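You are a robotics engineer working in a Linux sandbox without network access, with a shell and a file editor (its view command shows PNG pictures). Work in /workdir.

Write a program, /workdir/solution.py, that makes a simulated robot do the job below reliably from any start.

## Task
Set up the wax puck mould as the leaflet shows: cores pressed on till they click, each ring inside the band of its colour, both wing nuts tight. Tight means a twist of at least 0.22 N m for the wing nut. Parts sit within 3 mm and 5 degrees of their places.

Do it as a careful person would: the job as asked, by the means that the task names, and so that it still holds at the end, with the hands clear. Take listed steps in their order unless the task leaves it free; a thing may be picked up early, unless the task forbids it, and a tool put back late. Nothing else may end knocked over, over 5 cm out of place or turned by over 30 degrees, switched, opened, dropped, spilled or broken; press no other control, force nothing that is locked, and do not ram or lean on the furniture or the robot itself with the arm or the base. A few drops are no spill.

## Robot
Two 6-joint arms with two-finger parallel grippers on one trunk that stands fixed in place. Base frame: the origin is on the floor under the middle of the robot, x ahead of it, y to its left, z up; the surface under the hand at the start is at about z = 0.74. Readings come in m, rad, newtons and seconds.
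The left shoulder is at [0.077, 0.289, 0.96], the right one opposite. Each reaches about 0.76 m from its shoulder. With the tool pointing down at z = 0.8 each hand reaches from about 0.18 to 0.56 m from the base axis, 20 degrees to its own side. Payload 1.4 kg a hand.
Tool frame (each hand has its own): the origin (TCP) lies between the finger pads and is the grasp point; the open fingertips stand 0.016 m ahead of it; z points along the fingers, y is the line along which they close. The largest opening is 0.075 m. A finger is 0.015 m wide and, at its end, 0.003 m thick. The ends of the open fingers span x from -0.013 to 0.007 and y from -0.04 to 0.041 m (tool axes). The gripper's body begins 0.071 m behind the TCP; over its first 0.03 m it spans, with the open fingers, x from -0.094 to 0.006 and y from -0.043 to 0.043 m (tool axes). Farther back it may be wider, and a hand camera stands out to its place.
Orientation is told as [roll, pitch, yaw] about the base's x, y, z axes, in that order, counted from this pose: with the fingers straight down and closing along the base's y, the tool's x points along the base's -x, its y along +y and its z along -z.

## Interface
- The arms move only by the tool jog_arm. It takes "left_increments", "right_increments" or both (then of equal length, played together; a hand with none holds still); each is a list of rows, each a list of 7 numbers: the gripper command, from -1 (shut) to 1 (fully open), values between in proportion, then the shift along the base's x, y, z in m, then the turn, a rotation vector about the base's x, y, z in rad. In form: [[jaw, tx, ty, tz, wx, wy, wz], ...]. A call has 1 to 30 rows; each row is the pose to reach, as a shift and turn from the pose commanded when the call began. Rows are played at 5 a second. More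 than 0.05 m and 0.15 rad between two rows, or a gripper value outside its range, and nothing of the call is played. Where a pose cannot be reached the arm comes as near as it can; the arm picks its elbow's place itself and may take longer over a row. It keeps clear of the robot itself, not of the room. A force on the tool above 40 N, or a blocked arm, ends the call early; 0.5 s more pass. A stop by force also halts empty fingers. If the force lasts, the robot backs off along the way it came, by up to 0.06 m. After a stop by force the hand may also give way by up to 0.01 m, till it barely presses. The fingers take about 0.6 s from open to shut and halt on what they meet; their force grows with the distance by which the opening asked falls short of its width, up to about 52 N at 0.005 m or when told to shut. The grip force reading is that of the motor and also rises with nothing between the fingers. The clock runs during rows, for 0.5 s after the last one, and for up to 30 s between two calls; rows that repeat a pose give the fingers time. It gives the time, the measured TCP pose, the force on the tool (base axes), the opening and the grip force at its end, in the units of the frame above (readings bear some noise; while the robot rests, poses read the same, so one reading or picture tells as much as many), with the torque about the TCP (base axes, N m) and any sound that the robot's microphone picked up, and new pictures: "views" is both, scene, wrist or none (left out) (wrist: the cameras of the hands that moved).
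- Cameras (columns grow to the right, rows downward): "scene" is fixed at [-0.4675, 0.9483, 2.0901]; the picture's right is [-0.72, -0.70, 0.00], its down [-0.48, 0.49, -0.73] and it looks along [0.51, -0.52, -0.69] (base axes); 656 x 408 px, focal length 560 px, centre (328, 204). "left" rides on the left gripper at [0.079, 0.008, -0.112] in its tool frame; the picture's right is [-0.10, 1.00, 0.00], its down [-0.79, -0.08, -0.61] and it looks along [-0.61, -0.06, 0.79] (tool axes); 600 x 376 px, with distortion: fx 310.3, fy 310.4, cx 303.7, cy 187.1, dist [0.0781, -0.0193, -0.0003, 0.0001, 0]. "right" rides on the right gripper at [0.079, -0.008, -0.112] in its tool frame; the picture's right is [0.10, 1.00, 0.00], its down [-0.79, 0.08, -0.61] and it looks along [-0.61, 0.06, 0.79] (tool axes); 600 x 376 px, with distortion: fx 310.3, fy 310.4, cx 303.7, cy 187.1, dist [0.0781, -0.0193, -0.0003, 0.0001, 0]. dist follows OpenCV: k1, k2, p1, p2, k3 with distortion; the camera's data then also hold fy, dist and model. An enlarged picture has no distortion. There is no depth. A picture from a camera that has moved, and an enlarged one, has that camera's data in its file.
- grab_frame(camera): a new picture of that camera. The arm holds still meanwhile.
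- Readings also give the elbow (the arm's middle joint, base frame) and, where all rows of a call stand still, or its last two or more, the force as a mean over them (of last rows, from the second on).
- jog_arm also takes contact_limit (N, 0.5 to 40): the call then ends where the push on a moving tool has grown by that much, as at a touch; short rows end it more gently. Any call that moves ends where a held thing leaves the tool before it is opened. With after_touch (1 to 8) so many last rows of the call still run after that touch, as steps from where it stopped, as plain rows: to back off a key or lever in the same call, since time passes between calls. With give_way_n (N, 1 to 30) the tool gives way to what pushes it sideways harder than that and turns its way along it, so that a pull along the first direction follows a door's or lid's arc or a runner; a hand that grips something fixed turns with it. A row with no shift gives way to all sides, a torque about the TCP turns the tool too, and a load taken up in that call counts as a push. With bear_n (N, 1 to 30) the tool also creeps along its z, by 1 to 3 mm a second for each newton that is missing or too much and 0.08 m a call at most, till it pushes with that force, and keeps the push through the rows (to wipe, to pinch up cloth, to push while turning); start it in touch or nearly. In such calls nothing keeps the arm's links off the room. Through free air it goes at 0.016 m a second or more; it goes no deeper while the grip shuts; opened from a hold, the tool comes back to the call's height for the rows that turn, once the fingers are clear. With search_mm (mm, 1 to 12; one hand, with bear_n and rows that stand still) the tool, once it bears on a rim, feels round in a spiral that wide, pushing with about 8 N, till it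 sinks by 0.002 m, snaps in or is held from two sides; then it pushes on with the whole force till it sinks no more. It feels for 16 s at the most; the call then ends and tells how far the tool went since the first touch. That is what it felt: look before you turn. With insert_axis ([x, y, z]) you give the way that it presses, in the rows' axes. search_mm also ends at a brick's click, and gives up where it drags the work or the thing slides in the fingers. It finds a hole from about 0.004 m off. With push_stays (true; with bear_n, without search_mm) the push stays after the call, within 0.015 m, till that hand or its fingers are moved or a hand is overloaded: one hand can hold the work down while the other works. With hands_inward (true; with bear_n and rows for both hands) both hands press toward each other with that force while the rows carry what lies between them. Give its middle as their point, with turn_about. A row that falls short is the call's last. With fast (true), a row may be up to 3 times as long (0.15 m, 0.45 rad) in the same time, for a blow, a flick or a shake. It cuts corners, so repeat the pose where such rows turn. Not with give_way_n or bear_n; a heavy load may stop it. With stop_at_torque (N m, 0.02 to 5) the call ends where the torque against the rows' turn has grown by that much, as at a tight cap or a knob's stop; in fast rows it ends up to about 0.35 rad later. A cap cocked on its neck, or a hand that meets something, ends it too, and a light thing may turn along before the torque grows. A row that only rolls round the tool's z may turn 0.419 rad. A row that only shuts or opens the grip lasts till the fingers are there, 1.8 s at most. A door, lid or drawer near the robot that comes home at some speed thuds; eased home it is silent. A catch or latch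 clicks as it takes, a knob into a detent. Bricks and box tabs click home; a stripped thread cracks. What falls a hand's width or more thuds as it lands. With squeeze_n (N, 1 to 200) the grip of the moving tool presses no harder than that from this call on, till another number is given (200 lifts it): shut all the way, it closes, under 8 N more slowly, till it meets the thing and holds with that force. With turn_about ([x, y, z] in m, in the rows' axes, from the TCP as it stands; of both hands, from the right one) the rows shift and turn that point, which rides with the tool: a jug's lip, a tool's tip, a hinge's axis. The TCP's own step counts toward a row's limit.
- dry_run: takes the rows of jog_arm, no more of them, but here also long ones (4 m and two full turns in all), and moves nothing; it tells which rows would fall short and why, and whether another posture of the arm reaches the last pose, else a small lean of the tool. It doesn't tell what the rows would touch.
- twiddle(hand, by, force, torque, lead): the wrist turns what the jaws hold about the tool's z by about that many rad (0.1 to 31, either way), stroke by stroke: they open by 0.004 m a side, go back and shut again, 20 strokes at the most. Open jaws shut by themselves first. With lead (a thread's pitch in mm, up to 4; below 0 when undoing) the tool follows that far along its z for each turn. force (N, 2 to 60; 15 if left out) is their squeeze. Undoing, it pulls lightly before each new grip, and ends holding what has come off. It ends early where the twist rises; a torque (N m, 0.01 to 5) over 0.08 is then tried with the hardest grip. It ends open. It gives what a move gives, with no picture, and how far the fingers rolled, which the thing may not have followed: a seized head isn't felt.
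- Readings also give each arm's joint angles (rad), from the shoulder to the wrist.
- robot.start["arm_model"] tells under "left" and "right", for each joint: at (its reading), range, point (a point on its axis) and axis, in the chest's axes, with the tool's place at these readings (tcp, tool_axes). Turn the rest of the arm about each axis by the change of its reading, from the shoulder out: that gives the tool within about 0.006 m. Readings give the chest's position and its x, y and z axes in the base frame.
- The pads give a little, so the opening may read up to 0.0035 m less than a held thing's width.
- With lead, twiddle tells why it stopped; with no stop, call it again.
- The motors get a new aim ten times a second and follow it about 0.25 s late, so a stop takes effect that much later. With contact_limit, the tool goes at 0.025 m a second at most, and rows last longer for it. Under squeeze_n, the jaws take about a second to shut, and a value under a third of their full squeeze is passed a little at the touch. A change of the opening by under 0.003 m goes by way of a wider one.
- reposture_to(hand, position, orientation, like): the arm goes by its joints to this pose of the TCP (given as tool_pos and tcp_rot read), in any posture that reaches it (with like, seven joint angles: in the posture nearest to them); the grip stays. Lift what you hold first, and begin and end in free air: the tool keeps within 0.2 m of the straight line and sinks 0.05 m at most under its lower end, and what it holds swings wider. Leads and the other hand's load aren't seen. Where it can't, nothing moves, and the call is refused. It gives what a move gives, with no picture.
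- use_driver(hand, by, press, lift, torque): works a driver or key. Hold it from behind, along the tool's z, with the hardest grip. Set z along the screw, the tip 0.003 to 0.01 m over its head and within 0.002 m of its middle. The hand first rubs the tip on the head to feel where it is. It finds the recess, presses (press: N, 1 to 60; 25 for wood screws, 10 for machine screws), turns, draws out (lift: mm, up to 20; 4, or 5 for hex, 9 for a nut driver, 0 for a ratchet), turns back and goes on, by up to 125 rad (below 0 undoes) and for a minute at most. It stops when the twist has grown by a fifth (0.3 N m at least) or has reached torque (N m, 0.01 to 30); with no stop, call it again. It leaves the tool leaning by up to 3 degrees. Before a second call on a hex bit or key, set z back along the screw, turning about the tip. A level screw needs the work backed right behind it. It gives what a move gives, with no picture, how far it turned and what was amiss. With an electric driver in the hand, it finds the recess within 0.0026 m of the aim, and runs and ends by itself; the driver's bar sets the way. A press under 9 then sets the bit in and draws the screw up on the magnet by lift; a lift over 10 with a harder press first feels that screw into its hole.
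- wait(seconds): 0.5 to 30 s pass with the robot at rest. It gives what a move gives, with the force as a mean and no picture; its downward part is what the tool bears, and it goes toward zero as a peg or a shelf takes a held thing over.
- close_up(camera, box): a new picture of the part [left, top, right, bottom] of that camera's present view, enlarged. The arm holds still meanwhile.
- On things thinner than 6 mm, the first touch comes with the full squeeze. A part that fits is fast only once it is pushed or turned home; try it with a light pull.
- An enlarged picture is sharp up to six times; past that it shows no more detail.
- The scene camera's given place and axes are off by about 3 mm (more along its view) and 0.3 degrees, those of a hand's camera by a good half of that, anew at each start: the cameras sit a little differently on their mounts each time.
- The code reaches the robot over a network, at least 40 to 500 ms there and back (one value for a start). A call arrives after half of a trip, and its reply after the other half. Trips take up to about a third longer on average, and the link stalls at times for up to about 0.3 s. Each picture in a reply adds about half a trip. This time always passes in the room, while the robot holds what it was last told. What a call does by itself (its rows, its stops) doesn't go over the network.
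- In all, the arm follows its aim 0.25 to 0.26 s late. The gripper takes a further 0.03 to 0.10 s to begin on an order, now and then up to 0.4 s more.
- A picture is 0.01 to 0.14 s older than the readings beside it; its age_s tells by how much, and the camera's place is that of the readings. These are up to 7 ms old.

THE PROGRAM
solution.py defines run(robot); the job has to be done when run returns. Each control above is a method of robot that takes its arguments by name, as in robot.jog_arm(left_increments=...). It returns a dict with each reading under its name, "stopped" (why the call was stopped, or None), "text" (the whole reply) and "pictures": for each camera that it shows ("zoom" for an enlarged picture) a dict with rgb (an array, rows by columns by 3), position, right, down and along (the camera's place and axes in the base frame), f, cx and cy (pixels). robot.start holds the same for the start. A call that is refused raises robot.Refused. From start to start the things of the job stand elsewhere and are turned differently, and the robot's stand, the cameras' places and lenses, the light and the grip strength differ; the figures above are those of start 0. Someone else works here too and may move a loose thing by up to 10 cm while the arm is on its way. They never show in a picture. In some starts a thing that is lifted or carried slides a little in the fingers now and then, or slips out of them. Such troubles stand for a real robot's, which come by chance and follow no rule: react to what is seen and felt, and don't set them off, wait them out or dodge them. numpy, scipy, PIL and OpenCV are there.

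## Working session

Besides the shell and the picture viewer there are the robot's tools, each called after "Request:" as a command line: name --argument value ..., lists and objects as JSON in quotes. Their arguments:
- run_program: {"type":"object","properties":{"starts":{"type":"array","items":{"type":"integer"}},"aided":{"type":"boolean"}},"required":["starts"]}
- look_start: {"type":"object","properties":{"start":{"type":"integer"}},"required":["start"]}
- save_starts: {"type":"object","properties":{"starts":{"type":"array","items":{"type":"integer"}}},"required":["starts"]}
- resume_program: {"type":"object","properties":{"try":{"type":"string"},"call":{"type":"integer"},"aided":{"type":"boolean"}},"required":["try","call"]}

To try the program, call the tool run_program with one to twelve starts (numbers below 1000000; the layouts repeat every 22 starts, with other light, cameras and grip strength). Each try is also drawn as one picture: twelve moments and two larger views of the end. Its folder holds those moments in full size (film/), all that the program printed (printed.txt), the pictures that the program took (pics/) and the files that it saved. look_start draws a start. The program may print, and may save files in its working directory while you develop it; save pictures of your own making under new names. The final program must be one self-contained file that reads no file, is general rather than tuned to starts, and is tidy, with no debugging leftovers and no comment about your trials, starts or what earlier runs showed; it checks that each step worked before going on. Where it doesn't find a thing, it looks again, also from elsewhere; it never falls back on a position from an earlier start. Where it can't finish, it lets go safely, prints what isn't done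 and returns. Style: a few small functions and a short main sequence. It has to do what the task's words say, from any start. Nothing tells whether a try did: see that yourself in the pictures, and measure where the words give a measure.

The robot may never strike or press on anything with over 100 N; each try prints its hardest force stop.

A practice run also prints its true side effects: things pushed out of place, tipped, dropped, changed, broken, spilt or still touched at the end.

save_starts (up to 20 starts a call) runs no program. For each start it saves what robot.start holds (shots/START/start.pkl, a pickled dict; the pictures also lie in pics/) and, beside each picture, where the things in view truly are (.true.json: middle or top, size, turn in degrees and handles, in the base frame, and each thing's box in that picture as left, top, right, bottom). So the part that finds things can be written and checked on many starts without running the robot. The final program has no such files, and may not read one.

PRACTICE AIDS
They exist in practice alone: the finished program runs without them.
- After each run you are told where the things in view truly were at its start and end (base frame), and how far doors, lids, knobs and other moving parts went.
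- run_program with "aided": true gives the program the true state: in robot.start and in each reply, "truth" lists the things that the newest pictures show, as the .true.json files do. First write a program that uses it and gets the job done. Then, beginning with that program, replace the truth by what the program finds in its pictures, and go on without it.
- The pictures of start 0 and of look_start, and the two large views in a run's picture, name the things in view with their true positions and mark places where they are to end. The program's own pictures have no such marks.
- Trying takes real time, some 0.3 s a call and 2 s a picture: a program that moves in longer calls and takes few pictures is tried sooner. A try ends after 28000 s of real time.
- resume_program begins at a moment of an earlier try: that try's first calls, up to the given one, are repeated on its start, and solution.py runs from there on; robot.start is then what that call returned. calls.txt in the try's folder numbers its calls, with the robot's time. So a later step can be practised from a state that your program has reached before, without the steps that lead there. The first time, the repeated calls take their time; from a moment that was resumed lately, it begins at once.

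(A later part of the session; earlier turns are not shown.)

```bash
cd /workdir; cat src/a_geo.py src/b_view.py src/c_parts.py
```

```text
"""Sets up the wax puck mould: discs, cores, rings, clamp plate, washers, wing nuts."""
from contextlib import suppress
from dataclasses import dataclass, replace
from functools import lru_cache
from itertools import product
from typing import Callable

import cv2
import numpy as np
from scipy.ndimage import gaussian_filter1d, maximum_filter
from scipy.optimize import least_squares, linear_sum_assignment
from scipy.spatial.transform import Rotation

MM = 0.001
TABLE = 0.74
X, Y, Z = np.eye(3)
inv, norm = np.linalg.inv, np.linalg.norm


class Failed(Exception):
    """A step did not work."""


# ---------------------------------------------------------------- poses (4 x 4, stackable)

def shift(v):
    v = np.asarray(v, float)
    pose = np.tile(np.eye(4), v.shape[:-1] + (1, 1))
    pose[..., :3, 3] = v
    return pose


def up(height):
    return shift(np.multiply.outer(height, Z))


def turn(axis, angle=1.0):
    v = np.asarray(angle, float)[..., None] * axis
    pose = shift(0 * v)
    pose[..., :3, :3] = Rotation.from_rotvec(v.reshape(-1, 3)).as_matrix().reshape(v.shape + (3,))
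    return pose


def place_of(pose):
    return pose[..., :3, 3]


def yaw_of(pose):
    return np.arctan2(pose[..., 1, 0], pose[..., 0, 0])


def tilt_of(pose):
    return np.arccos(np.clip(pose[..., 2, 2], -1, 1))


def carried(pose, points):
    return points @ pose[..., :3, :3].swapaxes(-1, -2) + pose[..., None, :3, 3]


def nudged(pose, step):
    """The pose shifted by step[:3] and turned about its own origin by step[3:]."""
    return shift(place_of(pose) + step[..., :3]) @ turn(step[..., 3:]) @ shift(-place_of(pose)) @ pose


def step_between(start, end):
    spin = Rotation.from_matrix(end[..., :3, :3] @ start[..., :3, :3].swapaxes(-1, -2))
    return np.concatenate([place_of(end) - place_of(start), spin.as_rotvec()], -1)


def median_pose(poses):
    return nudged(poses[0], np.median(step_between(poses[0], np.array(poses)), 0))


def levelled(pose):
    return shift(place_of(pose)) @ turn(Z, yaw_of(pose))


def rested(pose):
    """The pose, set level if it nearly is."""
    return levelled(pose) if tilt_of(pose) < .08 else pose


def spun_like(pose, other):
    """The pose, turned about its own z to face like the other."""
    return pose @ turn(Z, -yaw_of(inv(other) @ pose))


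def wrapped(angle, period=2 * np.pi):
    return (angle + period / 2) % period - period / 2


def grid(*axes):
    return np.stack(np.meshgrid(*axes, indexing="ij"), -1).reshape(-1, len(axes))


def spread(half, step):
    return np.arange(-int(half / step), int(half / step) + 1) * step


# ---------------------------------------------------------------- the arms' geometry

AXES = np.array([Z, Y, Y, Y, X, Z])
LINKS = np.array([[.02, 0, 0], [0, 0, .264], [.245, 0, .06], [0, 0, -.074], [0, 0, 0], [-.044, 0, -.1663]])
DOWN = turn(Y, np.pi)
JOINT_RANGES = np.array([[-2.5, -1.5, -2, -3, -1.5, -2.05], [2.5, 2.05, 1.45, -.035, 1.5, 2.05]])
STIFFNESS = np.array([80, 80, 80, 10, 10, 10])
ELBOW_MARGIN = .007                # the readings of a fully stretched arm are unsteady
BACKLASH = np.array([.0017, 0, 0, 0, .0004, .0004])


def shoulder(side):
    return np.array([.06, .3 * side, .96])


def tool_pose(side, joints):
    pose = shift(shoulder(side))
    for k in range(6):
        pose = pose @ turn(AXES[k], joints[..., k]) @ shift(LINKS[k])
    return pose @ DOWN


def joints_for(side, pose):
    """The joint angles for a tool pose, and how much farther the arm may still stretch."""
    flange = shift(-shoulder(side)) @ pose @ DOWN @ shift(-LINKS[5])
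    wrist = place_of(flange)
    swing = np.arctan2(wrist[..., 1], wrist[..., 0])
    m = turn(Z, -swing) @ flange
    pitch = np.arctan2(m[..., 0, 2], m[..., 2, 2])
    out = norm(wrist[..., :2], axis=-1) - LINKS[0, 0] - LINKS[3, 2] * np.sin(pitch)
    up = wrist[..., 2] - LINKS[3, 2] * np.cos(pitch)
    upper, fore, span = norm(LINKS[1]), norm(LINKS[2]), np.hypot(out, up)
    bend = np.arccos(np.clip((span ** 2 - upper ** 2 - fore ** 2) / (2 * upper * fore), -1, 1))
    lift = np.arctan2(out, up) - np.arctan2(fore * np.sin(bend), upper + fore * np.cos(bend))
    elbow = bend - np.arctan2(LINKS[2, 0], LINKS[2, 2])
    return np.stack([swing, lift, elbow, pitch - lift - elbow, -np.arcsin(np.clip(m[..., 1, 2], -1, 1)),
                     np.arctan2(m[..., 1, 0], m[..., 1, 1])], -1), upper + fore - span - ELBOW_MARGIN


# How far off the readings may be: arm mount, joint zeros, sag under gravity.
ERROR_SIZES = np.r_[[.008] * 3, .02, .02, .002, [.03] * 6, .03, .05, .12]


def true_tool_pose(side, joints, error):
    pitches = np.cumsum(joints[..., 1:4], -1)
    levers = np.sin(pitches + [0, 1.33, 0]) * [.42, .25, -.07]
    true = joints + error[6:12]
    true[..., 1:4] += error[12:15] * np.cumsum(levers[..., ::-1], -1)[..., ::-1]
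    mount = shift(shoulder(side))
    return nudged(mount, error[:6]) @ inv(mount) @ tool_pose(side, true)


def hand_frame(yaw, lean):
    """The tool's axes when it faces along yaw, fingertips leaning ahead, and closes level."""
    return turn(Z, yaw) @ turn(Y, -np.asarray(lean)) @ DOWN


# ---------------------------------------------------------------- seeing

class View:
    """A picture with its lens and the camera's pose."""

    def __init__(self, picture):
        self.rgb = picture["rgb"].astype(np.float32)
        self.focal = np.array([picture["f"], picture.get("fy", picture["f"])])
        self.centre = np.array([picture["cx"], picture["cy"]]) - 0.5
        self.lens = picture.get("dist", [0] * 5)
        axes = np.array([picture["right"], picture["down"], picture["along"]]).T
        self.pose = shift(picture["position"]) @ turn(Rotation.from_matrix(axes).as_rotvec())
        self.size = np.array(self.rgb.shape[1::-1])

    def pixels(self, points):
        local = (points - place_of(self.pose)) @ self.pose[:3, :3]
        flat = np.clip(local[..., :2] / np.maximum(local[..., 2:], 1e-4), -9, 9)
        r2 = np.minimum(flat[..., :1] ** 2 + flat[..., 1:] ** 2, 2)
        k1, k2, p1, p2, k3 = self.lens
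        slant = np.array([p2, p1])
        bent = flat * (1 + r2 * (k1 + r2 * (k2 + r2 * k3)) + 2 * (flat @ slant)[..., None]) + r2 * slant
        return bent * self.focal + self.centre

    def shows(self, points):
        return (abs(self.pixels(points) / self.size - .5) < .5).all(-1)

    def pixel_size(self, point):
        return max((point - place_of(self.pose)) @ self.pose[:3, 2], .02) / self.focal[0]


def sample(image, pixels, outside=np.nan):
    flat = pixels.reshape(-1, 2).astype(np.float32)
    block = np.resize(flat, (len(flat) // 1024 + 1, 1024, 2))
    values = cv2.remap(image, block, None, cv2.INTER_LINEAR, borderValue=(outside,) * 4)
    return values.reshape((-1,) + image.shape[2:])[:len(flat)].reshape(pixels.shape[:-1] + image.shape[2:])


# An outline has a row for each edge point: place, direction, and the change of colour across it (0 if unknown).

def circle(radius, height, count=40, at=(0, 0), inward=(0, 0, 0)):
    angle = np.linspace(0, 2 * np.pi, count, endpoint=False)
    out = np.c_[np.cos(angle), np.sin(angle), 0 * angle]
    return np.c_[out * radius + [*at, height], np.cross(Z, out), np.tile(inward, (count, 1))]


def line(start, end, count, leftward=(0, 0, 0)):
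    along = np.subtract(end, start)
    points = start + along * (np.arange(count)[:, None] + .5) / count
    return np.c_[points, np.tile(along / norm(along), (count, 1)), np.tile(leftward, (count, 1))]


def drawn(view, pose, outline):
    """Where an outline falls in the picture, and the normals to it there."""
    at = view.pixels(carried(pose, outline[:, :3]))
    along = view.pixels(carried(pose, outline[:, :3] + 1e-4 * outline[:, 3:6])) - at
    return at, along[..., ::-1] * [1, -1] / (lengths(along)[..., None] + 1e-12)


def lengths(vectors):
    return np.sqrt(vectors ** 2 @ np.ones(vectors.shape[-1]))


def edge_strength(slope, colour):
    known = lengths(colour)
    signed = np.maximum((slope * colour) @ np.ones(3), 0) / np.maximum(known, 1e-6)
    return np.nan_to_num(np.where(known > 0, signed, lengths(slope)))


@lru_cache(4)
def gradients(view, blur):
    soft = cv2.GaussianBlur(view.rgb, (0, 0), blur)
    return [cv2.Sobel(soft, -1, *way, scale=2.5 * blur / 8) for way in ((1, 0), (0, 1))]


def edge_scores(view, poses, outline, blur, contrast=12):
    """For each pose, how much of the outline lies on edges of the picture, from 0 to 1."""
    at, normal = drawn(view, poses, outline)
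    across, down = (sample(gradient, at, 0) for gradient in gradients(view, round(blur, 1)))
    strength = edge_strength(across * normal[..., :1] + down * normal[..., 1:], outline[:, 6:])
    askew = lengths(across * normal[..., 1:] - down * normal[..., :1])
    strength = np.maximum(strength - askew, 0)
    return (strength / (strength + contrast)).mean(-1)


def nearest_edges(view, pose, outline, reach):
    """For each point of the outline, the distance (pixels) to the likeliest edge and that edge's weight."""
    at, normal = drawn(view, pose, outline)
    offsets = spread(reach + 4, .5)
    profile = sample(view.rgb, at[:, None] + offsets[:, None] * normal[:, None])
    strength = edge_strength(gaussian_filter1d(profile, 2, axis=1, order=1) * 7, outline[:, None, 6:])
    before, middle, after = strength[:, 4:-6], strength[:, 5:-5], strength[:, 6:-4]
    weight = (middle > before) * (middle >= after) * (before * after > 0) * middle ** 2 / (middle ** 2 + 15 ** 2)
    best = np.arange(len(at)), (weight * middle ** .3 * np.exp(-(offsets[5:-5] / reach) ** 2)).argmax(1)
    fine = (after - before)[best] / np.maximum((2 * middle - before - after)[best], 1e-6) / 4
    return offsets[5:-5][best[1]] + np.clip(fine, -1, 1), weight[best]


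def fit_pose(view, pose, outline, doubt, reach, expected=None):
    """Pulls an outline onto the picture's edges: the pose, the share that lies on edges, the information matrix."""
    expected = pose if expected is None else expected
    prior = np.diag(1 / np.square(doubt))
    for reach in np.geomspace(max(reach / view.pixel_size(place_of(pose)), 2), 1.5, 6):
        offsets, weight = nearest_edges(view, pose, outline, reach)
        at, normal = drawn(view, pose, outline)
        slopes = ((drawn(view, nudged(pose, 1e-5 * np.eye(6)), outline)[0] - at) * normal).sum(-1).T / 1e-5
        step, drift = np.zeros(6), step_between(expected, pose)
        for scale in np.geomspace(reach, reach / 3, 5):
            trust = weight / (1 + ((offsets - slopes @ step) / scale) ** 2) ** 2 / scale ** 2
            information = slopes.T @ (slopes * trust[:, None])
            step = np.linalg.solve(information + prior, slopes.T @ (trust * offsets) - prior @ drift)
        pose = nudged(pose, step)
    return pose, np.mean((abs(offsets - slopes @ step) < 1) * (weight > .2)), information


def outline_of(edges, view, pose):
    return edges(place_of(inv(pose) @ view.pose))


def locate(view, guesses, edges, doubt):
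    """Searches around a pose, or around several, for a thing's edges, then fits them; returns what fit_pose does."""
    guesses, doubt = guesses.reshape(-1, 4, 4), np.array(doubt)
    sight, size = place_of(guesses[0] - view.pose), view.pixel_size(place_of(guesses[0]))
    single = len(guesses) == 1
    step = max(doubt[0] / (5 if single else 2.5), 1.5 * size, .4 * MM)
    cells = grid(spread(2.5 * doubt[0], step), spread(2.5 * doubt[0], step), spread(2 * doubt[2], 1.9 * doubt[2]))
    steps = cells @ np.vstack([view.pose[:3, :2].T if doubt[0] <= doubt[2] else [X, Y], sight / norm(sight)])
    found = []
    for guess, spin in product(guesses, turn(Z, spread(min(2 * doubt[5], np.pi / 2) * single, .08))):
        poses = shift(steps) @ guess @ spin
        scores = edge_scores(view, poses, outline_of(edges, view, guess @ spin)[::2], max(step / size / 1.5, 1))
        scores -= .004 * ((steps / doubt[:3]) ** 2).sum(1)
        found.append((scores.max(), poses[scores.argmax()], guess))
    best = sorted(found, key=lambda row: -row[0])[:len(guesses) // 25 + 1]
    fits = [fit_pose(view, pose, outline_of(edges, view, pose), doubt, 2 * step, guess) for _, pose, guess in best]
    return max(fits, key=lambda fit: fit[1])


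# ---------------------------------------------------------------- the things
# A part's origin is the middle of its foot, the base's is the middle of its top.

BASE_TOP = TABLE + .014
PINS = {(.041, .04): "orange", (-.041, -.04): "orange", (.041, -.04): "teal", (-.041, .04): "teal"}
STUDS = [(.098, 0), (-.098, 0)]
DYES = {"orange": np.array([1, -.1, -.9]), "teal": np.array([-1, .5, .5])}
DARKER = -np.ones(3)
PAD_CORNERS = np.array([(-31, 0, -12), (-7.5, 0, 16), (6.3, 0, 16), (6.3, 0, -12)]) * MM        # in the tool's frame
PAD = np.linspace(PAD_CORNERS[:-1], PAD_CORNERS[1:], 50).reshape(-1, 3)


def lathed(eye, profile, at=(0, 0), count=64, creases=False):
    """The silhouette of a turned shape, given as (radius, height) corners in mm, and perhaps its near creases."""
    profile, eye = np.array(profile) * MM, eye - [*at, 0]
    around, edges = circle(1, 0, count)[:, :3] @ eye, []
    fronts = [(around - r0) * (z1 - z0) < (eye[2] - z0) * (r1 - r0) for (r0, z0), (r1, z1) in zip(profile, profile[1:])]
    for corner, before, after in zip(profile[1:], fronts, fronts[1:]):
        edges.append(circle(*corner, count, at)[(before != after) | (before & creases)])
    for (r0, z0), (r1, z1) in zip(profile, profile[1:]):
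        if z0 - z1 > 3 * MM:
            half = np.arccos(np.clip((r0 + (r1 - r0) * (eye[2] - z0) / (z1 - z0)) / norm(eye[:2]), -1, 1))
            for out in turn(Z, np.arctan2(eye[1], eye[0]) + np.array([-half, half]))[:, :3, 0]:
                edges.append(line(r0 * out + [*at, z0], r1 * out + [*at, z1], int((z0 - z1) / .0017)))
    return np.vstack(edges)


def band_edges(eye):
    return np.vstack([circle(radius, .0002, 48, at, sign * DYES[colour])
                      for at, colour in PINS.items() for radius, sign in ((.02845, -1), (.03293, 1))])


def disc_edges(eye):
    return np.vstack([circle(.01794, .009, inward=DARKER), circle(.01549, .009, inward=-DARKER),
                      lathed(eye, [(0, 9), (22.7, 9), (23.7, 8), (23.7, 1), (22.7, 0), (0, 0)])])


def core_edges(eye):
    return lathed(eye, [(0, 40), (6, 40), (6.5, 39.3), (7.5, 10), (7.5, .5), (7, 0), (0, 0)])


def ring_edges(eye):
    return lathed(eye, [(24.2, 9), (24.2, 30.2), (25, 31), (27.2, 31), (28, 30.2), (28, .8), (27.2, 0), (0, 0)])


def plate_edges(eye):
    corners = np.array([[.112, .07, .005], [-.112, .07, .005], [-.112, -.07, .005], [.112, -.07, .005]])
    return np.vstack([line(corners[k - 1], corners[k], 24, -DARKER) for k in range(4)]
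                     + [lathed(eye, [(30, .3), (17.37, .3), (17.37, 5), (30, 5)], at, 40) for at in PINS])


def washer_edges(eye):
    rim = lathed(eye, [(0, 5), (10.6, 5), (11, 4.6), (11, .4), (10.6, 0), (0, 0)], creases=True)
    hole = lathed(eye, [(9, 0), (5, 0), (4.6, .4), (4.6, 4.6), (5, 5), (9, 5)], count=40, creases=True)
    mouth = hole[:, :2] + eye[:2] / eye[2] * np.maximum(.0046 - hole[:, 2:3], 0)
    return np.vstack([rim, hole[norm(mouth, axis=1) < .00505]])


def wing_edges(eye, end):
    corners = np.insert([(8, 2.7), (15, 6.3), (18.8, 14.7), (19.1, 16.3), (18.5, 17.9), (17.2, 19), (15.5, 19.25),
                         (13.8, 18.5), (8, 12)], 1, 0, 1) * [end * MM, 0, MM]
    fronts = end * (np.cross(Y, np.diff(corners, axis=0)) * (eye - corners[1:])).sum(1) > 0
    return ([line(a + side * Y, b + side * Y, int(norm(b - a) / MM))
             for a, b, front in zip(corners, corners[1:], fronts)
             for side in (.0016, -.0016) if front != (eye[1] / side > 1)]
            + [line(corner - MM * Y, corner + MM * Y, 8) for corner in corners[1:-1][fronts[1:] != fronts[:-1]]])


def nut_edges(eye):
    hub = lathed(eye, [(4.4, 8), (4.4, 10.7), (4.9, 11.2), (7.5, 11.2), (8, 10.7), (8, .5), (7.5, 0), (0, 0)])
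    return np.vstack([hub[abs(hub[:, 1]) > .002], *wing_edges(eye, 1), *wing_edges(eye, -1)])


def stud_edges(eye):
    """The top of a stud, with the origin in the middle of its end."""
    return np.vstack([circle(.00296, 0), lathed(eye, [(2.96, 0), (3.9, -1), (3.9, -11)], count=40)])


def finger_edges(eye):
    """The silhouette of the open fingers in their own hand's camera (tool frame)."""
    chains = ([(-51.3, 39.5, -38), (-30.8, 38.5, -12), (-11.8, 37.5, 9)], [(7, 37.6, 17.9), (7, 38.6, 17.9)],
              [(7, 39.9, 9), (7, 43.4, -12), (7, 48.9, -26), (7, 59.1, -50)])
    return np.vstack([line(*(np.array(ends) * [MM, side * MM, MM]), 10, -side * DARKER)
                      for side in (1, -1) for chain in chains for ends in zip(chain, chain[1:])])


@dataclass(eq=False)
class Kind:
    """A sort of thing."""
    name: str
    edges: Callable                # its outline as seen from a given point
    marks: list                    # circles (tint, radius, height, weight, middle) on which it shows or lacks a tint
    radius: float
    height: float
    width: float = 0               # between the pads
    tips: float = 0                # height of the fingertips over its foot
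    seat: float = 0                # height of its place over the base
    entry: float = 0               # height over that place at which it meets what guides it
    play: float = .5 * MM          # how far off it still slips on
    weight: float = 0
    squeeze: float = 40
    foot: float = TABLE
    oblong: bool = False
    topple: float = 2.1            # how far it may end tilted after a fall
    sure: float = .6               # the score of a sighting beyond doubt
    clear: float = .8              # the share of its outline that a close look should find
    bulk: list = None              # upright cylinders (x, y, radius, top) that enclose it

    @property
    def overlap(self):
        """How far the fingers go down beside it."""
        return max(self.height - self.tips, .012)

    def grasp(self, yaw, lean, short):
        """The tool's pose on the thing, the fingertips' lowest corner just behind its middle, or short of that."""
        behind = (np.clip(1.5 / np.tan(lean + 1e-6), 2, 7.5) * MM + short)[:, None]
        return turn(Z, yaw) @ shift(self.tips * Z - behind * X) @ hand_frame(0, lean) @ shift([-.0075, 0, -.016])

    def side_grasp(self, yaw, lean):
        """The tool's pose on the thing when it lies on its side, with the fingertips' lowest corner past its axis."""
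        corner = np.outer(np.sign(lean) * min(self.width / 2 - MM, .007), X) + max(.62 * self.height, .016) * Z
        from_corner = np.outer(.0075 * np.sign(lean) * np.clip(3 * np.cos(lean), -1, 1), X) - .016 * Z
        return turn(Z, yaw) @ shift(corner) @ hand_frame(0, lean) @ shift(from_corner)

    def bite(self, grasps):
        """How far the pads reach to both sides of its middle, below its top; with none they would squeeze it out."""
        pad = carried(grasps, PAD)
        along, below = (pad * np.cross(grasps[..., None, :3, 1], Z)).sum(-1), pad[..., 2] < self.height - .0005
        return np.minimum(*(np.where(below, way * along, -self.radius).max(-1) for way in (1, -1)))

    def floor(self, pose):
        """The height of its lowest point."""
        return pose[2, 3] + min(pose[2, 2], 0) * self.height - self.width / 2 * np.sin(tilt_of(pose))


def marks(tint, *circles, at=((0, 0),)):
    return [(tint, radius * MM, height * MM, weight, middle) for radius, height, weight in circles for middle in at]


def slab(top):
    return [(x, y, .05, top) for x in (-.077, 0, .077) for y in (-.037, .037)]


BASE = Kind("base", band_edges,
            [m for at, tint in PINS.items() for m in marks(tint, (30.7, 0, .4), (20, 0, -.2), (39, 0, -.2), at=[at])],
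            .13, 0, foot=BASE_TOP, oblong=True,
            bulk=slab(0) + [(*at, .004, .019) for at in PINS] + [(*at, .008, .053) for at in STUDS])
DISC = Kind("disc", disc_edges, marks("brass", (21, 9, .5), (11, 9, .5), (33, 7, -.7)),
            .024, .009, width=.047, tips=.0015, entry=.019, weight=1.3, foot=TABLE + .018)
CORE = Kind("core", core_edges, marks("light", (3, 40, .4), (3, 23, .4), (3, 8, .4), (30, 20, -1.2)),
            .0075, .04, width=.0145, tips=.014, seat=.009, entry=.01)
RINGS = {tint: Kind(f"{tint} ring", ring_edges, marks(tint, (26, 30, .5), (26, 8, .5), (48, 15, -1)),
                    .028, .031, width=.056, tips=.011, entry=.009, squeeze=30) for tint in DYES}
PLATE = Kind("clamp plate", plate_edges,
             marks("light", (25, 5, .2), (11, 5, -.4), at=PINS)
             + marks("light", (10, 5, .2), at=grid([-.098, .098], [-.055, .055])),
             .13, .033, width=.024, tips=.011, seat=.031, entry=.022, play=.0018, weight=4, squeeze=200, oblong=True,
             topple=.45, sure=.2, clear=.6, bulk=slab(.005) + [(0, 0, .012, .033)])
WASHER = Kind("washer", washer_edges,
              marks("light", (2.5, 4, -.7), (11, 2, -.7), (21, 2, 1.4)) + marks("brass", (6, 10, -2)),
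              .011, .005, width=.022, tips=.0005, seat=.036, entry=.017, squeeze=30, topple=.5, sure=.45, clear=.55)
NUT = Kind("wing nut", nut_edges,
           marks("brass", (6, 10, .6), (27, 10, -1)) + marks("brass", (1, 14, .3), at=[(-.014, 0), (.014, 0)])
           + marks("brass", (1, 10, -.3), at=[(0, -.017), (0, .017)]),
           .019, .02, width=.016, tips=.0005, seat=.0485, entry=.0045, oblong=True, topple=2.4, sure=.5, clear=.6)

# The leaflet's steps: each kind of part, and where on the base it goes.
SEATS = {DISC: list(PINS), CORE: list(PINS), **{RINGS[tint]: [at for at in PINS if PINS[at] == tint] for tint in DYES},
         PLATE: [(0, 0)], WASHER: STUDS, NUT: STUDS}


@dataclass(eq=False)
class Thing:
    kind: Kind
    pose: np.ndarray
    score: float = 0
    fallen: bool = False

    @property
    def middle(self):
        return place_of(self.pose @ up(self.kind.height / 2))

    @property
    def lying(self):
        return tilt_of(self.pose) > 1

    def bulk(self):
        shape = np.array(self.kind.bulk or [(0, 0, self.kind.radius, self.kind.height)])
        return np.c_[carried(self.pose, shape[:, [0, 1, 3]]), shape[:, 2]]
```

```bash
cd /workdir; cat src/c_sight.py src/d_arm.py src/e_plan.py
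```

```text
@lru_cache(16)
def tints(view):
    """Maps of how brassy, orange, teal and light the picture is, with its colour cast taken out."""
    soft = cv2.GaussianBlur(view.rgb, (0, 0), 1) + 5
    hue, saturation, value = cv2.split(cv2.cvtColor(soft / np.median(soft[::4, ::4], (0, 1)), cv2.COLOR_RGB2HSV))

    def near(middle, width, least):
        return np.exp(-np.square(((hue - middle) / width) ** 2)) * np.clip((saturation - least) / .15, 0, 1)
    return {"brass": near(45, 11, .35), "orange": near(19, 13, .2), "teal": near(180, 25, .15), "light": np.log(value)}


def likely_places(view, kind, foot):
    """The poses at a given height at which the picture's colours best suit a kind of thing, with their scores."""
    cell = 2 * MM if kind.radius < .1 else 4 * MM
    table = grid(np.arange(.16, .84, .02), spread(.76, .02), [foot])
    table = table[view.shows(table)]
    if not len(table):
        return []
    xs, ys = (np.arange(low - .02, high + .02, cell) for low, high in zip(table.min(0)[:2], table.max(0)))
    cells = grid(xs, ys, [foot]).reshape(len(xs), len(ys), 3)
    maps = tints(view)
    layers = {(tint, height): sample(maps[tint], view.pixels(cells + height * Z), 0)
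              for tint, _, height, _, _ in kind.marks}
    yaws = np.arange(0, np.pi, 2 * cell / kind.radius) if kind.oblong else [0]
    scores = np.zeros((len(yaws), len(xs), len(ys)), np.float32)
    for score, yaw in zip(scores, yaws):
        for tint, radius, height, weight, at in kind.marks:
            for step in np.rint(carried(turn(Z, yaw), circle(radius, 0, 12, at)[:, :3]) / cell).astype(int):
                score += weight / 12 * np.roll(layers[tint, height], -step[:2], (0, 1))
    best = scores.max(0) * view.shows(cells + kind.height / 2 * Z)
    peaks = np.argwhere((best > .4) & (best == maximum_filter(best, int(.03 / cell))))
    peaks = sorted(map(tuple, peaks), key=lambda peak: -best[peak])[:2 if kind.radius > .1 else 8]
    return [(best[peak], shift(cells[peak]) @ turn(Z, yaws[scores[(...,) + peak].argmax()])) for peak in peaks]


def scored(view, kind, tint, pose, share):
    return Thing(kind, pose, min(tint, 1) * share * edge_scores(view, pose, outline_of(kind.edges, view, pose), 1))


def sightings(view, kind, feet, doubt):
    """What may be things of a kind in a picture, standing at one of these heights, scored by colours and edges."""
    found = [scored(view, kind, tint, *locate(view, guess, kind.edges, doubt)[:2])
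             for foot in feet for tint, guess in likely_places(view, kind, foot)]
    return likeliest(found, lambda point: view.pixels(point) * view.pixel_size(found[0].middle))


def unsteady(pose):
    return abs(np.sin(2 * tilt_of(pose))) > .25


def weighed(kind, pose, share):
    """A fit's pose and share, less something if the thing neither stands nor lies flat, or sinks into the table."""
    sunk = max(TABLE - .004 - kind.floor(pose), 0)
    return pose, (share - .1 * unsteady(pose) - 10 * sunk) * (tilt_of(pose) < kind.topple + .1)


def tumbled(view, kind, pose):
    """Locates a thing near a pose, however it may be tilted; returns what weighed does."""
    middle, step = up(kind.height / 2), .0045 / max(kind.radius, kind.height / 2)
    tilts = grid(spread(kind.topple, step), spread(kind.topple, step), [0])
    spins = turn(tilts[norm(tilts, axis=1) < kind.topple])[:, None] @ turn(Z, spread(kind.oblong, 1) * 1.3 * step)
    guesses, fits = levelled(pose @ middle) @ spins @ inv(middle), []
    for some in unsteady(guesses), ~unsteady(guesses):
        rough = locate(view, guesses[some], kind.edges, doubt(6, 12, .15, .15))[0]
        for farther in np.outer(spread(.09, .02), place_of(rough @ middle - view.pose)):
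            fits.append(weighed(kind, *locate(view, shift(farther) @ rough, kind.edges, doubt(1, 3, .1, .039))[:2]))
    return max(fits, key=lambda fit: fit[1])


def fallen_sightings(view, kind, known):
    """What may be things of a kind, other than the known ones, that lie anyhow and on anything."""
    def new(point):
        apart = [norm(view.pixels(point) - view.pixels(thing.middle)) * view.pixel_size(point) for thing in known]
        return min(apart, default=1) > .015 and norm(abs(point[:2]) - shoulder(1)[:2]) < .7

    blob = replace(kind, marks=[(tint, radius, 0, weight, at) for tint, radius, _, weight, at in kind.marks])
    for level in {.009, max(kind.seat, .009)}:
        for tint, middle in likely_places(view, blob, BASE_TOP + level):
            if new(place_of(middle)):
                thing = scored(view, kind, tint + .15, *tumbled(view, kind, middle @ up(-kind.height / 2)))
                if new(thing.middle):
                    yield Thing(kind, rested(thing.pose), .65 * thing.score, True)


def likeliest(things, where=lambda point: point[:2]):
    """The convincing sightings, best first, with one left of those that lie together."""
    kept = []
    for thing in sorted(things, key=lambda thing: -thing.score):
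        if all(norm(where(thing.middle) - where(other.middle)) > max(thing.kind.radius, .02) for other in kept):
            kept.append(thing)
    return [thing for thing in kept if thing.score > (.12 if thing.kind.radius > .1 else .2 if thing.fallen else .25)]


# ---------------------------------------------------------------- one arm

WIDE_OPEN = .075
TRAVEL_HEIGHT = TABLE + .14


class Arm:
    """Moves one arm to true poses, by a model of how its readings are off."""

    def __init__(self, robot, name):
        self.robot, self.name, self.side = robot, name, 1 if name == "left" else -1
        self.reply, self.lash = robot.start, np.zeros(6)
        self.error = np.zeros(len(ERROR_SIZES))
        self.joints = joints_for(self.side, self.reading())[0]
        self.whole = View(robot.start["pictures"][name])
        self.mount = inv(self.reading()) @ self.whole.pose
        self.mounts_read = [self.mount]
        self.opening, self.aim, self.sound = WIDE_OPEN, None, ""
        self.tried = []            # where it has set out to grip since the last step was done

    def read(self, what):
        return np.array(self.reply[f"{self.name}_{what}"])

    def reading(self):
        spin = Rotation.from_euler("xyz", self.read("tcp_rot")).as_rotvec()
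        return shift(self.read("tool_pos")) @ turn(spin) @ DOWN

    @property
    def pose(self):
        return true_tool_pose(self.side, self.joints + self.lash, self.error)

    @property
    def aimed(self):
        return self.joints if self.aim is None else self.aim

    @property
    def clicked(self):
        """Whether the last sound since the fingers shut was a click."""
        return self.sound == "snap"

    def joints_to(self, pose):
        aim = pose
        for _ in range(4):
            joints, slack = joints_for(self.side, aim)
            aim = pose @ inv(true_tool_pose(self.side, joints, self.error)) @ tool_pose(self.side, joints)
        return joints, slack

    def leeway(self, pose):
        """How far (m, or tenths of a rad) a pose lies inside the arm's reach and its joints' ranges."""
        joints, slack = self.joints_to(pose)
        return np.minimum(slack, np.minimum(joints - JOINT_RANGES[0], JOINT_RANGES[1] - joints).min(-1) / 10)

    def bearing(self, pose):
        return np.arctan2(*(place_of(pose) - shoulder(self.side))[1::-1])

    def station(self, pose):
        """The joint angles to aim at for a pose, drawn in if it is out of reach."""
        inward = min(self.joints_to(pose)[1] - MM, 0) * turn(Z, self.bearing(pose))[:3, 0]
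        end = self.joints_to(shift(inward) @ pose)[0]
        lash = np.clip(self.lash + 3 * (self.joints + self.lash - end), -BACKLASH, BACKLASH)
        return np.clip(end - lash, *JOINT_RANGES)

    def strain(self, at, forces):
        """How far each soft joint's aim must lie beyond it for a point on the tool to push with these forces."""
        places = place_of(tool_pose(self.side, self.joints + 1e-5 * np.eye(7, 6)) @ at)
        return forces @ (places[:6] - places[6]).T / 1e-5 / STIFFNESS

    def way(self, stations, pace, swing=.13):
        """Rows from the present aim through these joint angles, at most pace (m) and swing (rad) apart."""
        rows = [self.aimed]
        for end in stations:
            path = tool_pose(self.side, np.linspace(rows[-1], end, 11))
            steps = step_between(path[:-1], path[1:]) * 10
            count = int(max(norm(steps[:, :3], axis=1).max() / pace, norm(steps[:, 3:], axis=1).max() / swing)) + 1
            rows += list(np.linspace(rows[-1], end, count + 1)[1:])
        rows = np.array([rows[0], *rows, rows[-1], rows[-1]])
        return .28 * rows[:-2] + .44 * rows[1:-1] + .28 * rows[2:]      # eased, so that the soft arm doesn't swing

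    def play(self, path, touching=False, **options):
        """Plays rows of joint angles. Out of touch, the next call makes up for what these fell short."""
        jaw = float(np.clip(2 * self.opening / WIDE_OPEN - 1, -1, 1))
        for part in np.split(path, range(30, len(path), 30)):
            rows = step_between(tool_pose(self.side, self.aimed), tool_pose(self.side, part)).tolist()
            self.reply = self.robot.jog_arm(**{f"{self.name}_increments": [[jaw, *row] for row in rows]}, **options)
            before, self.joints = self.joints, joints_for(self.side, self.reading())[0]
            self.lash = np.clip(self.lash + before - self.joints, -BACKLASH, BACKLASH)
            self.sound = self.reply.get("heard") or self.sound
            self.aim = None if self.reply["stopped"] or "out of reach" in self.reply["text"] else part[-1]
            if self.reply["stopped"]:
                raise Failed(self.reply["stopped"])
        if not touching:
            self.aim = None

    def go(self, *poses, pace=.01):
        self.play(self.way(map(self.station, poses), pace))

    def travel(self, pose):
        """Goes up, across and down to a pose; at full stretch on the way, the arm draws in and sets out anew."""
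        for _ in range(3):
            ends = np.array([up(max(TRAVEL_HEIGHT - end[2, 3], 0)) @ end for end in (self.pose, pose)])
            path = true_tool_pose(self.side, np.linspace(*map(self.station, ends), 4), self.error)
            path[:, 2, 3] = np.linspace(*ends[:, 2, 3], 4)
            self.go(*path, *[pose] * int(pose[2, 3] < TRAVEL_HEIGHT), pace=.04)
            if "out of reach" not in self.reply["text"] or norm(place_of(self.pose - pose)) < .03:
                return
            self.play(self.way([self.joints + [0, -.15, .15, 0, 0, 0]], .02))
        raise Failed(f"the {self.name} hand does not get where it should")

    def settle(self, pose, tolerance):
        for _ in range(4):
            miss = step_between(self.pose, pose)
            if norm(miss[:2]) > tolerance or abs(miss[2]) > 3 * tolerance or norm(miss[3:]) > .02:
                self.go(pose, pace=.007)

    def lower(self, pose):
        """Sinks to a pose from just over it, bit by bit as the joints' friction gives."""
        for _ in range(5):
            if (self.pose - pose)[2, 3] > MM:
                self.go(pose, pace=.005)

    def push(self, poses, downward, at=np.eye(4), pace=.005, sideways=(0,)):
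        """Goes to a pose, or through several, and bears on it with each of these forces in turn."""
        forces = np.outer(downward, -Z) + np.outer(sideways, turn(Z, self.joints[0])[:3, 1])
        stations = [self.station(pose) for pose in poses.reshape(-1, 4, 4)]
        self.play(self.way(stations + self.strain(at, forces), pace), True)

    def grip(self, opening, squeeze=200):
        self.opening, self.sound = opening, self.sound if opening else ""
        self.play(np.array([self.aimed] * 2), True, squeeze_n=squeeze)

    def holds(self, width):
        return self.opening == 0 and -.004 < self.read("finger_gap") - width < .002

    def park(self):
        rest = shift([.21, .48 * self.side, 1]) @ hand_frame(.8 * self.side, .1)
        if norm(step_between(self.pose, rest)[:3]) > .03:
            self.travel(rest)

    def look(self, box=None):
        """A picture from the hand's camera, or an enlarged part of it; its data also sharpen the joints' reading."""
        if box is None:
            view = View(self.robot.grab_frame(camera=self.name)["pictures"][self.name])
        else:
            view = View(self.robot.close_up(camera=self.name, box=box)["pictures"]["zoom"])
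        self.mounts_read.append(inv(self.reading()) @ view.pose)
        self.joints = joints_for(self.side, view.pose @ inv(median_pose(self.mounts_read)))[0]
        view.pose = self.pose @ self.mount
        return view

    def look_at(self, point, radius):
        whole = self.whole
        whole.pose = self.pose @ self.mount
        half = max(radius / whole.pixel_size(point) / whole.size[1], 1 / 12) * whole.size
        if half[0] > .45 * whole.size[0]:
            return self.look()
        middle = np.clip(whole.pixels(point), half, whole.size - half)
        return self.look([int(round(v)) for v in (*(middle - half), *(middle + half))])


# ---------------------------------------------------------------- planning a move

LEANS = np.r_[np.linspace(0, .77, 12), np.linspace(.805, .98, 6)]
SPINS = np.linspace(0, 2 * np.pi, 64, endpoint=False)
FIRST_TWIST = 8                    # steps of SPINS by which a nut is turned on before it is let go
TRUNK = grid([.117], spread(.4, .04), [.855], [.05])
CAMERA = np.array([(x, y, z) for x, z in ((62, -125), (96, -99), (110, -117)) for y in range(-25, 26, 10)]) * MM
HOUSING = np.vstack([CAMERA, grid([-.094], spread(.046, .015), [-.05, -.075, -.1]),
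                     grid([-.094], spread(.09, .02), [-.115])])
AWKWARD = 5


class Bench:
    """The arms, and what is known of the things on the table."""

    def __init__(self, robot):
        self.arms = [Arm(robot, "left"), Arm(robot, "right")]
        self.first_views = [View(robot.start["pictures"][arm.name]) for arm in self.arms]
        self.base = self.carrying = None
        self.loose, self.fitted, self.board = [], [], []
        self.slack = [*STUDS, STUDS[0]]             # the first nut is tried again once the second is tight

    def seat(self, kind, at):
        return self.base @ shift([*at, kind.seat])

    def free_seats(self, kind):
        return [at for at in SEATS[kind] if (kind, at) not in self.fitted]

    def open_steps(self):
        return [kind for kind in SEATS if self.free_seats(kind)]

    def cylinders(self, but, later=()):
        """Upright cylinders (x, y, top, radius) round all other things, with these later steps taken as done."""
        fitted = self.fitted + [(kind, at) for kind in later for at in SEATS[kind]]
        things = [Thing(BASE, self.base), *self.loose, *(Thing(kind, self.seat(kind, at)) for kind, at in fitted)]
        return np.vstack([thing.bulk() for thing in things if thing is not but] + self.board)


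@dataclass
class Plan:
    """How to move a thing: the tool's pose on it, and the thing's poses where it is taken and left."""
    cost: float
    arm: Arm = None
    thing: Thing = None
    grasp: np.ndarray = None
    width: float = None
    opening: float = None
    askew: float = 0               # how far the closing jaws will turn it
    start: np.ndarray = None
    end: np.ndarray = None
    at: tuple = None               # its seat on the base; None if it is only put down

    @property
    def lean(self):
        return np.pi - tilt_of(self.grasp)


def finger_points(opening):
    """Points on the fingers (tool frame)."""
    sections = [(16, -7.5, 2.5), (2, -18, 4), (-12, -31, 6), (-26, -42, 11),
                (-38, -51, 16), (-50, -94, 21), (-71, -94, 21)]
    return np.vstack([grid(np.linspace(back, 7.5, 5), side * (opening / 2 / MM + np.array([0, thick])), [z])
                      for z, back, thick in sections for side in (1, -1)]) * MM


def clearance(points, cylinders):
    """The least distance of each set of points from upright cylinders."""
    xs, ys, zs = np.moveaxis(points, -1, 0).astype(np.float32, order="C")
    return np.min([np.maximum(np.sqrt((xs - x) ** 2 + (ys - y) ** 2) - radius, zs - top).min(-1)
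                   for x, y, top, radius in np.float32(cylinders)], 0)


def hindrance(arm, tools, middle, cylinders):
    """What speaks against these tool poses for taking a thing: it would be hidden, or the like has been tried."""
    eyes = place_of(tools @ arm.mount)[:, None]
    hidden = clearance(middle + np.linspace(.1, 1, 16)[:, None] * (eyes - middle), cylinders) < .004
    likeness = [np.exp(-((tools - other) ** 2).sum(1) @ [3, 3, 3, 2000]) for other in arm.tried]
    return (AWKWARD + 1) * hidden + 2 * sum(likeness)


def efforts(arm, kind, poses, grasps, opening, cylinders, taking=False):
    """How awkward each grasp (rows) is on a thing in each of these poses (columns); infinite out of reach."""
    tools, floor = poses @ grasps[:, None], kind.floor(poses[0])
    joints, slack = joints_for(arm.side, tools)
    likely = (slack > -.04) & (abs(joints[..., 5]) < 2.2) & (tools[..., 2, 2] < -.5) & (abs(tools[..., 2, 1]) < .5)
    cost, tools = np.full(likely.shape, np.inf), tools[likely]
    if likely.any():
        leeway = np.minimum(arm.leeway(tools), arm.leeway(up(.03) @ tools))
        apart = norm(cylinders[:, :2] - poses[0, :2, 3], axis=1)
        beside = [*cylinders[(apart > .005) & (apart < .17) & (cylinders[:, 2] > floor + .006)], *TRUNK]
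        fingers, housing = carried(tools, finger_points(opening)), carried(tools, HOUSING)
        room = np.min([clearance(fingers, beside), clearance(housing, [*cylinders, *TRUNK]),
                       housing[..., 2].min(1) - TABLE], 0)
        cost[likely] = (np.where(leeway > .003, 2 * np.exp(-leeway / .012), np.inf)
                        + abs(joints[likely, 4:]) @ [.4, .15]
                        + 8 * np.exp(-np.maximum(room, -.008) / .004) + 5 * abs(tools[:, 2, 1])
                        + 2 * np.maximum(floor - fingers[..., 2].min(1), 0) / MM)
        if taking:
            cost[likely] += hindrance(arm, tools, Thing(kind, poses[0]).middle, beside)
    return cost


def holds(thing, seating):
    """Sets of grasps on a thing: the tool's poses on it, its width, the opening, how askew each is, its drawback."""
    kind, tilt = thing.kind, tilt_of(thing.pose)
    if tilt > .5 and not seating:
        yaws, width = (np.pi / 2 + spread(.31, .15), .037) if kind is NUT else ([0], kind.width)
        leans = np.outer([1, -1], np.r_[np.linspace(.63, .98, 6), 1.25, 1.57, 1.9, 2.2]).ravel()
        yaw, lean, rise = grid(yaws, leans, [0] if kind is NUT else [-.012, -.006, 0, .008]).T
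        yield up(rise) @ kind.side_grasp(yaw, lean), width, width + .01, 0 * lean, 100 * abs(rise)
    square = SPINS[:32] if kind is PLATE else [0], kind.width + .014
    slanted = [-1, -.7, -.35, .35, .7, 1], .05
    for yaws, opening in [square] * int(tilt < 1.2) + [slanted] * int(kind is NUT and tilt < .2):
        ways = grid(yaws, LEANS, [0, .009] if kind.height > .03 else [0], [-.002, 0, .002, .004])
        yaw, lean, rise, short = ways[(ways[:, 3] == 0) | (ways[:, 1] > .75) & (kind is not PLATE)].T
        askew = yaw * (kind is NUT)                 # a nut that is gripped askew turns square in the jaws
        drawback = lean + 2 * lean ** 4 + 100 * rise + np.maximum(500 * short, -100 * short) + 1.5 * np.sqrt(abs(askew))
        grasps = up(rise) @ kind.grasp(yaw, lean, short - .004 * abs(askew) * lean)
        yield grasps, kind.width, opening, askew, drawback


def plans(arm, thing, cylinders, goal, at):
    """Ways for an arm to take a thing to its seat, or to a spot on the table."""
    kind = thing.kind
    starts = rested(thing.pose) @ turn(Z, SPINS[::32 if kind.oblong else 1])
    ends = goal @ turn(Z, SPINS[::32 if kind is PLATE or kind.oblong and tilt_of(goal) > 1 else 1])
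    for grasps, width, opening, askew, drawback in holds(thing, at):
        taking = efforts(arm, kind, starts, grasps, opening, cylinders, taking=True)
        if np.isfinite(taking.min()):
            leaving = efforts(arm, kind, ends, turn(Z, -askew) @ grasps, width + .012, cylinders)
            if kind is NUT and at:
                leaving = np.maximum(leaving, np.roll(leaving, FIRST_TWIST, 1))
            bite = kind.bite(grasps) / MM
            total = taking.min(1) + leaving.min(1) + drawback + np.where(bite > 1.8, 5 * np.exp(-bite / 1.5), np.inf)
            k = total.argmin()
            yield Plan(total[k], arm, thing, grasps[k], width, opening, askew[k],
                       starts[taking[k].argmin()], ends[leaving[k].argmin()], at)


def cheapest(options):
    return min(options, key=lambda plan: plan.cost, default=Plan(np.inf))


def best_plan(bench, thing, cylinders, goal, at=None, extra=0):
    plan = cheapest(plan for arm in bench.arms if extra < np.inf for plan in plans(arm, thing, cylinders, goal, at))
    return replace(plan, cost=plan.cost + extra)


def free_spots(bench, thing):
    """Poses on the open table for a thing, the handiest for both arms first."""
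    spots = grid(np.arange(.27, .55, .03), spread(.5, .03), [TABLE])
    poses = (shift(spots)[:, None] @ turn(Z, SPINS[:32:8 if thing.kind is PLATE else 32])).reshape(-1, 4, 4)
    shape = Thing(thing.kind, np.eye(4)).bulk()
    room = clearance(carried(poses, shape[:, :3] * [1, 1, 0]), bench.cylinders(thing)) - shape[0, 3]
    return sorted(poses[room > .035], key=lambda pose: norm(place_of(pose)[:2] - [.33, 0]))


def detours(bench, thing, at):
    """First legs of ways to a seat by way of the table, each with the cost of the whole way."""
    kind, cylinders, spots = thing.kind, bench.cylinders(thing), free_spots(bench, thing)
    for spot in spots[::len(spots) // 20 + 1] if thing.lying else spots[:36:3]:
        onward = 2 + best_plan(bench, Thing(kind, spot), cylinders, bench.seat(kind, at), at).cost
        yield best_plan(bench, thing, cylinders, spot, extra=onward)
        for yaw in SPINS[::16] if thing.lying else []:          # it may first be laid where it is easy to stand up
            laid = spot @ up(kind.width / 2) @ turn(Z, yaw) @ turn(X, np.pi / 2) @ up(-kind.height / 2)
            standing_up = best_plan(bench, Thing(kind, laid), cylinders, spot, extra=2 + onward).cost
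            yield best_plan(bench, thing, cylinders, laid, extra=standing_up)


def next_move(bench, kind):
    """Plans the next move for this kind of part: that of a fallen one, or else the hardest."""
    things, seats = [thing for thing in bench.loose if thing.kind is kind], bench.free_seats(kind)
    if not things:
        raise Failed(f"no loose {kind.name} is in sight")
    direct = [[best_plan(bench, thing, bench.cylinders(thing), bench.seat(kind, at), at) for at in seats]
              for thing in things]
    pairs = zip(*linear_sum_assignment([[min(plan.cost, 999) for plan in row] for row in direct]))
    row, column = max(pairs, key=lambda pair: (things[pair[0]].fallen, direct[pair[0]][pair[1]].cost))
    plan = direct[row][column]
    return plan if plan.cost < AWKWARD else cheapest([plan, *detours(bench, things[row], seats[column])])


def shut_in(bench, thing):
    """Whether a thing would be awkward to take once the steps before its own are done."""
    later = list(SEATS)[:list(SEATS).index(thing.kind)]
    now, then = (best_plan(bench, thing, bench.cylinders(thing, steps), thing.pose).cost for steps in ((), later))
    return then > now + AWKWARD
```

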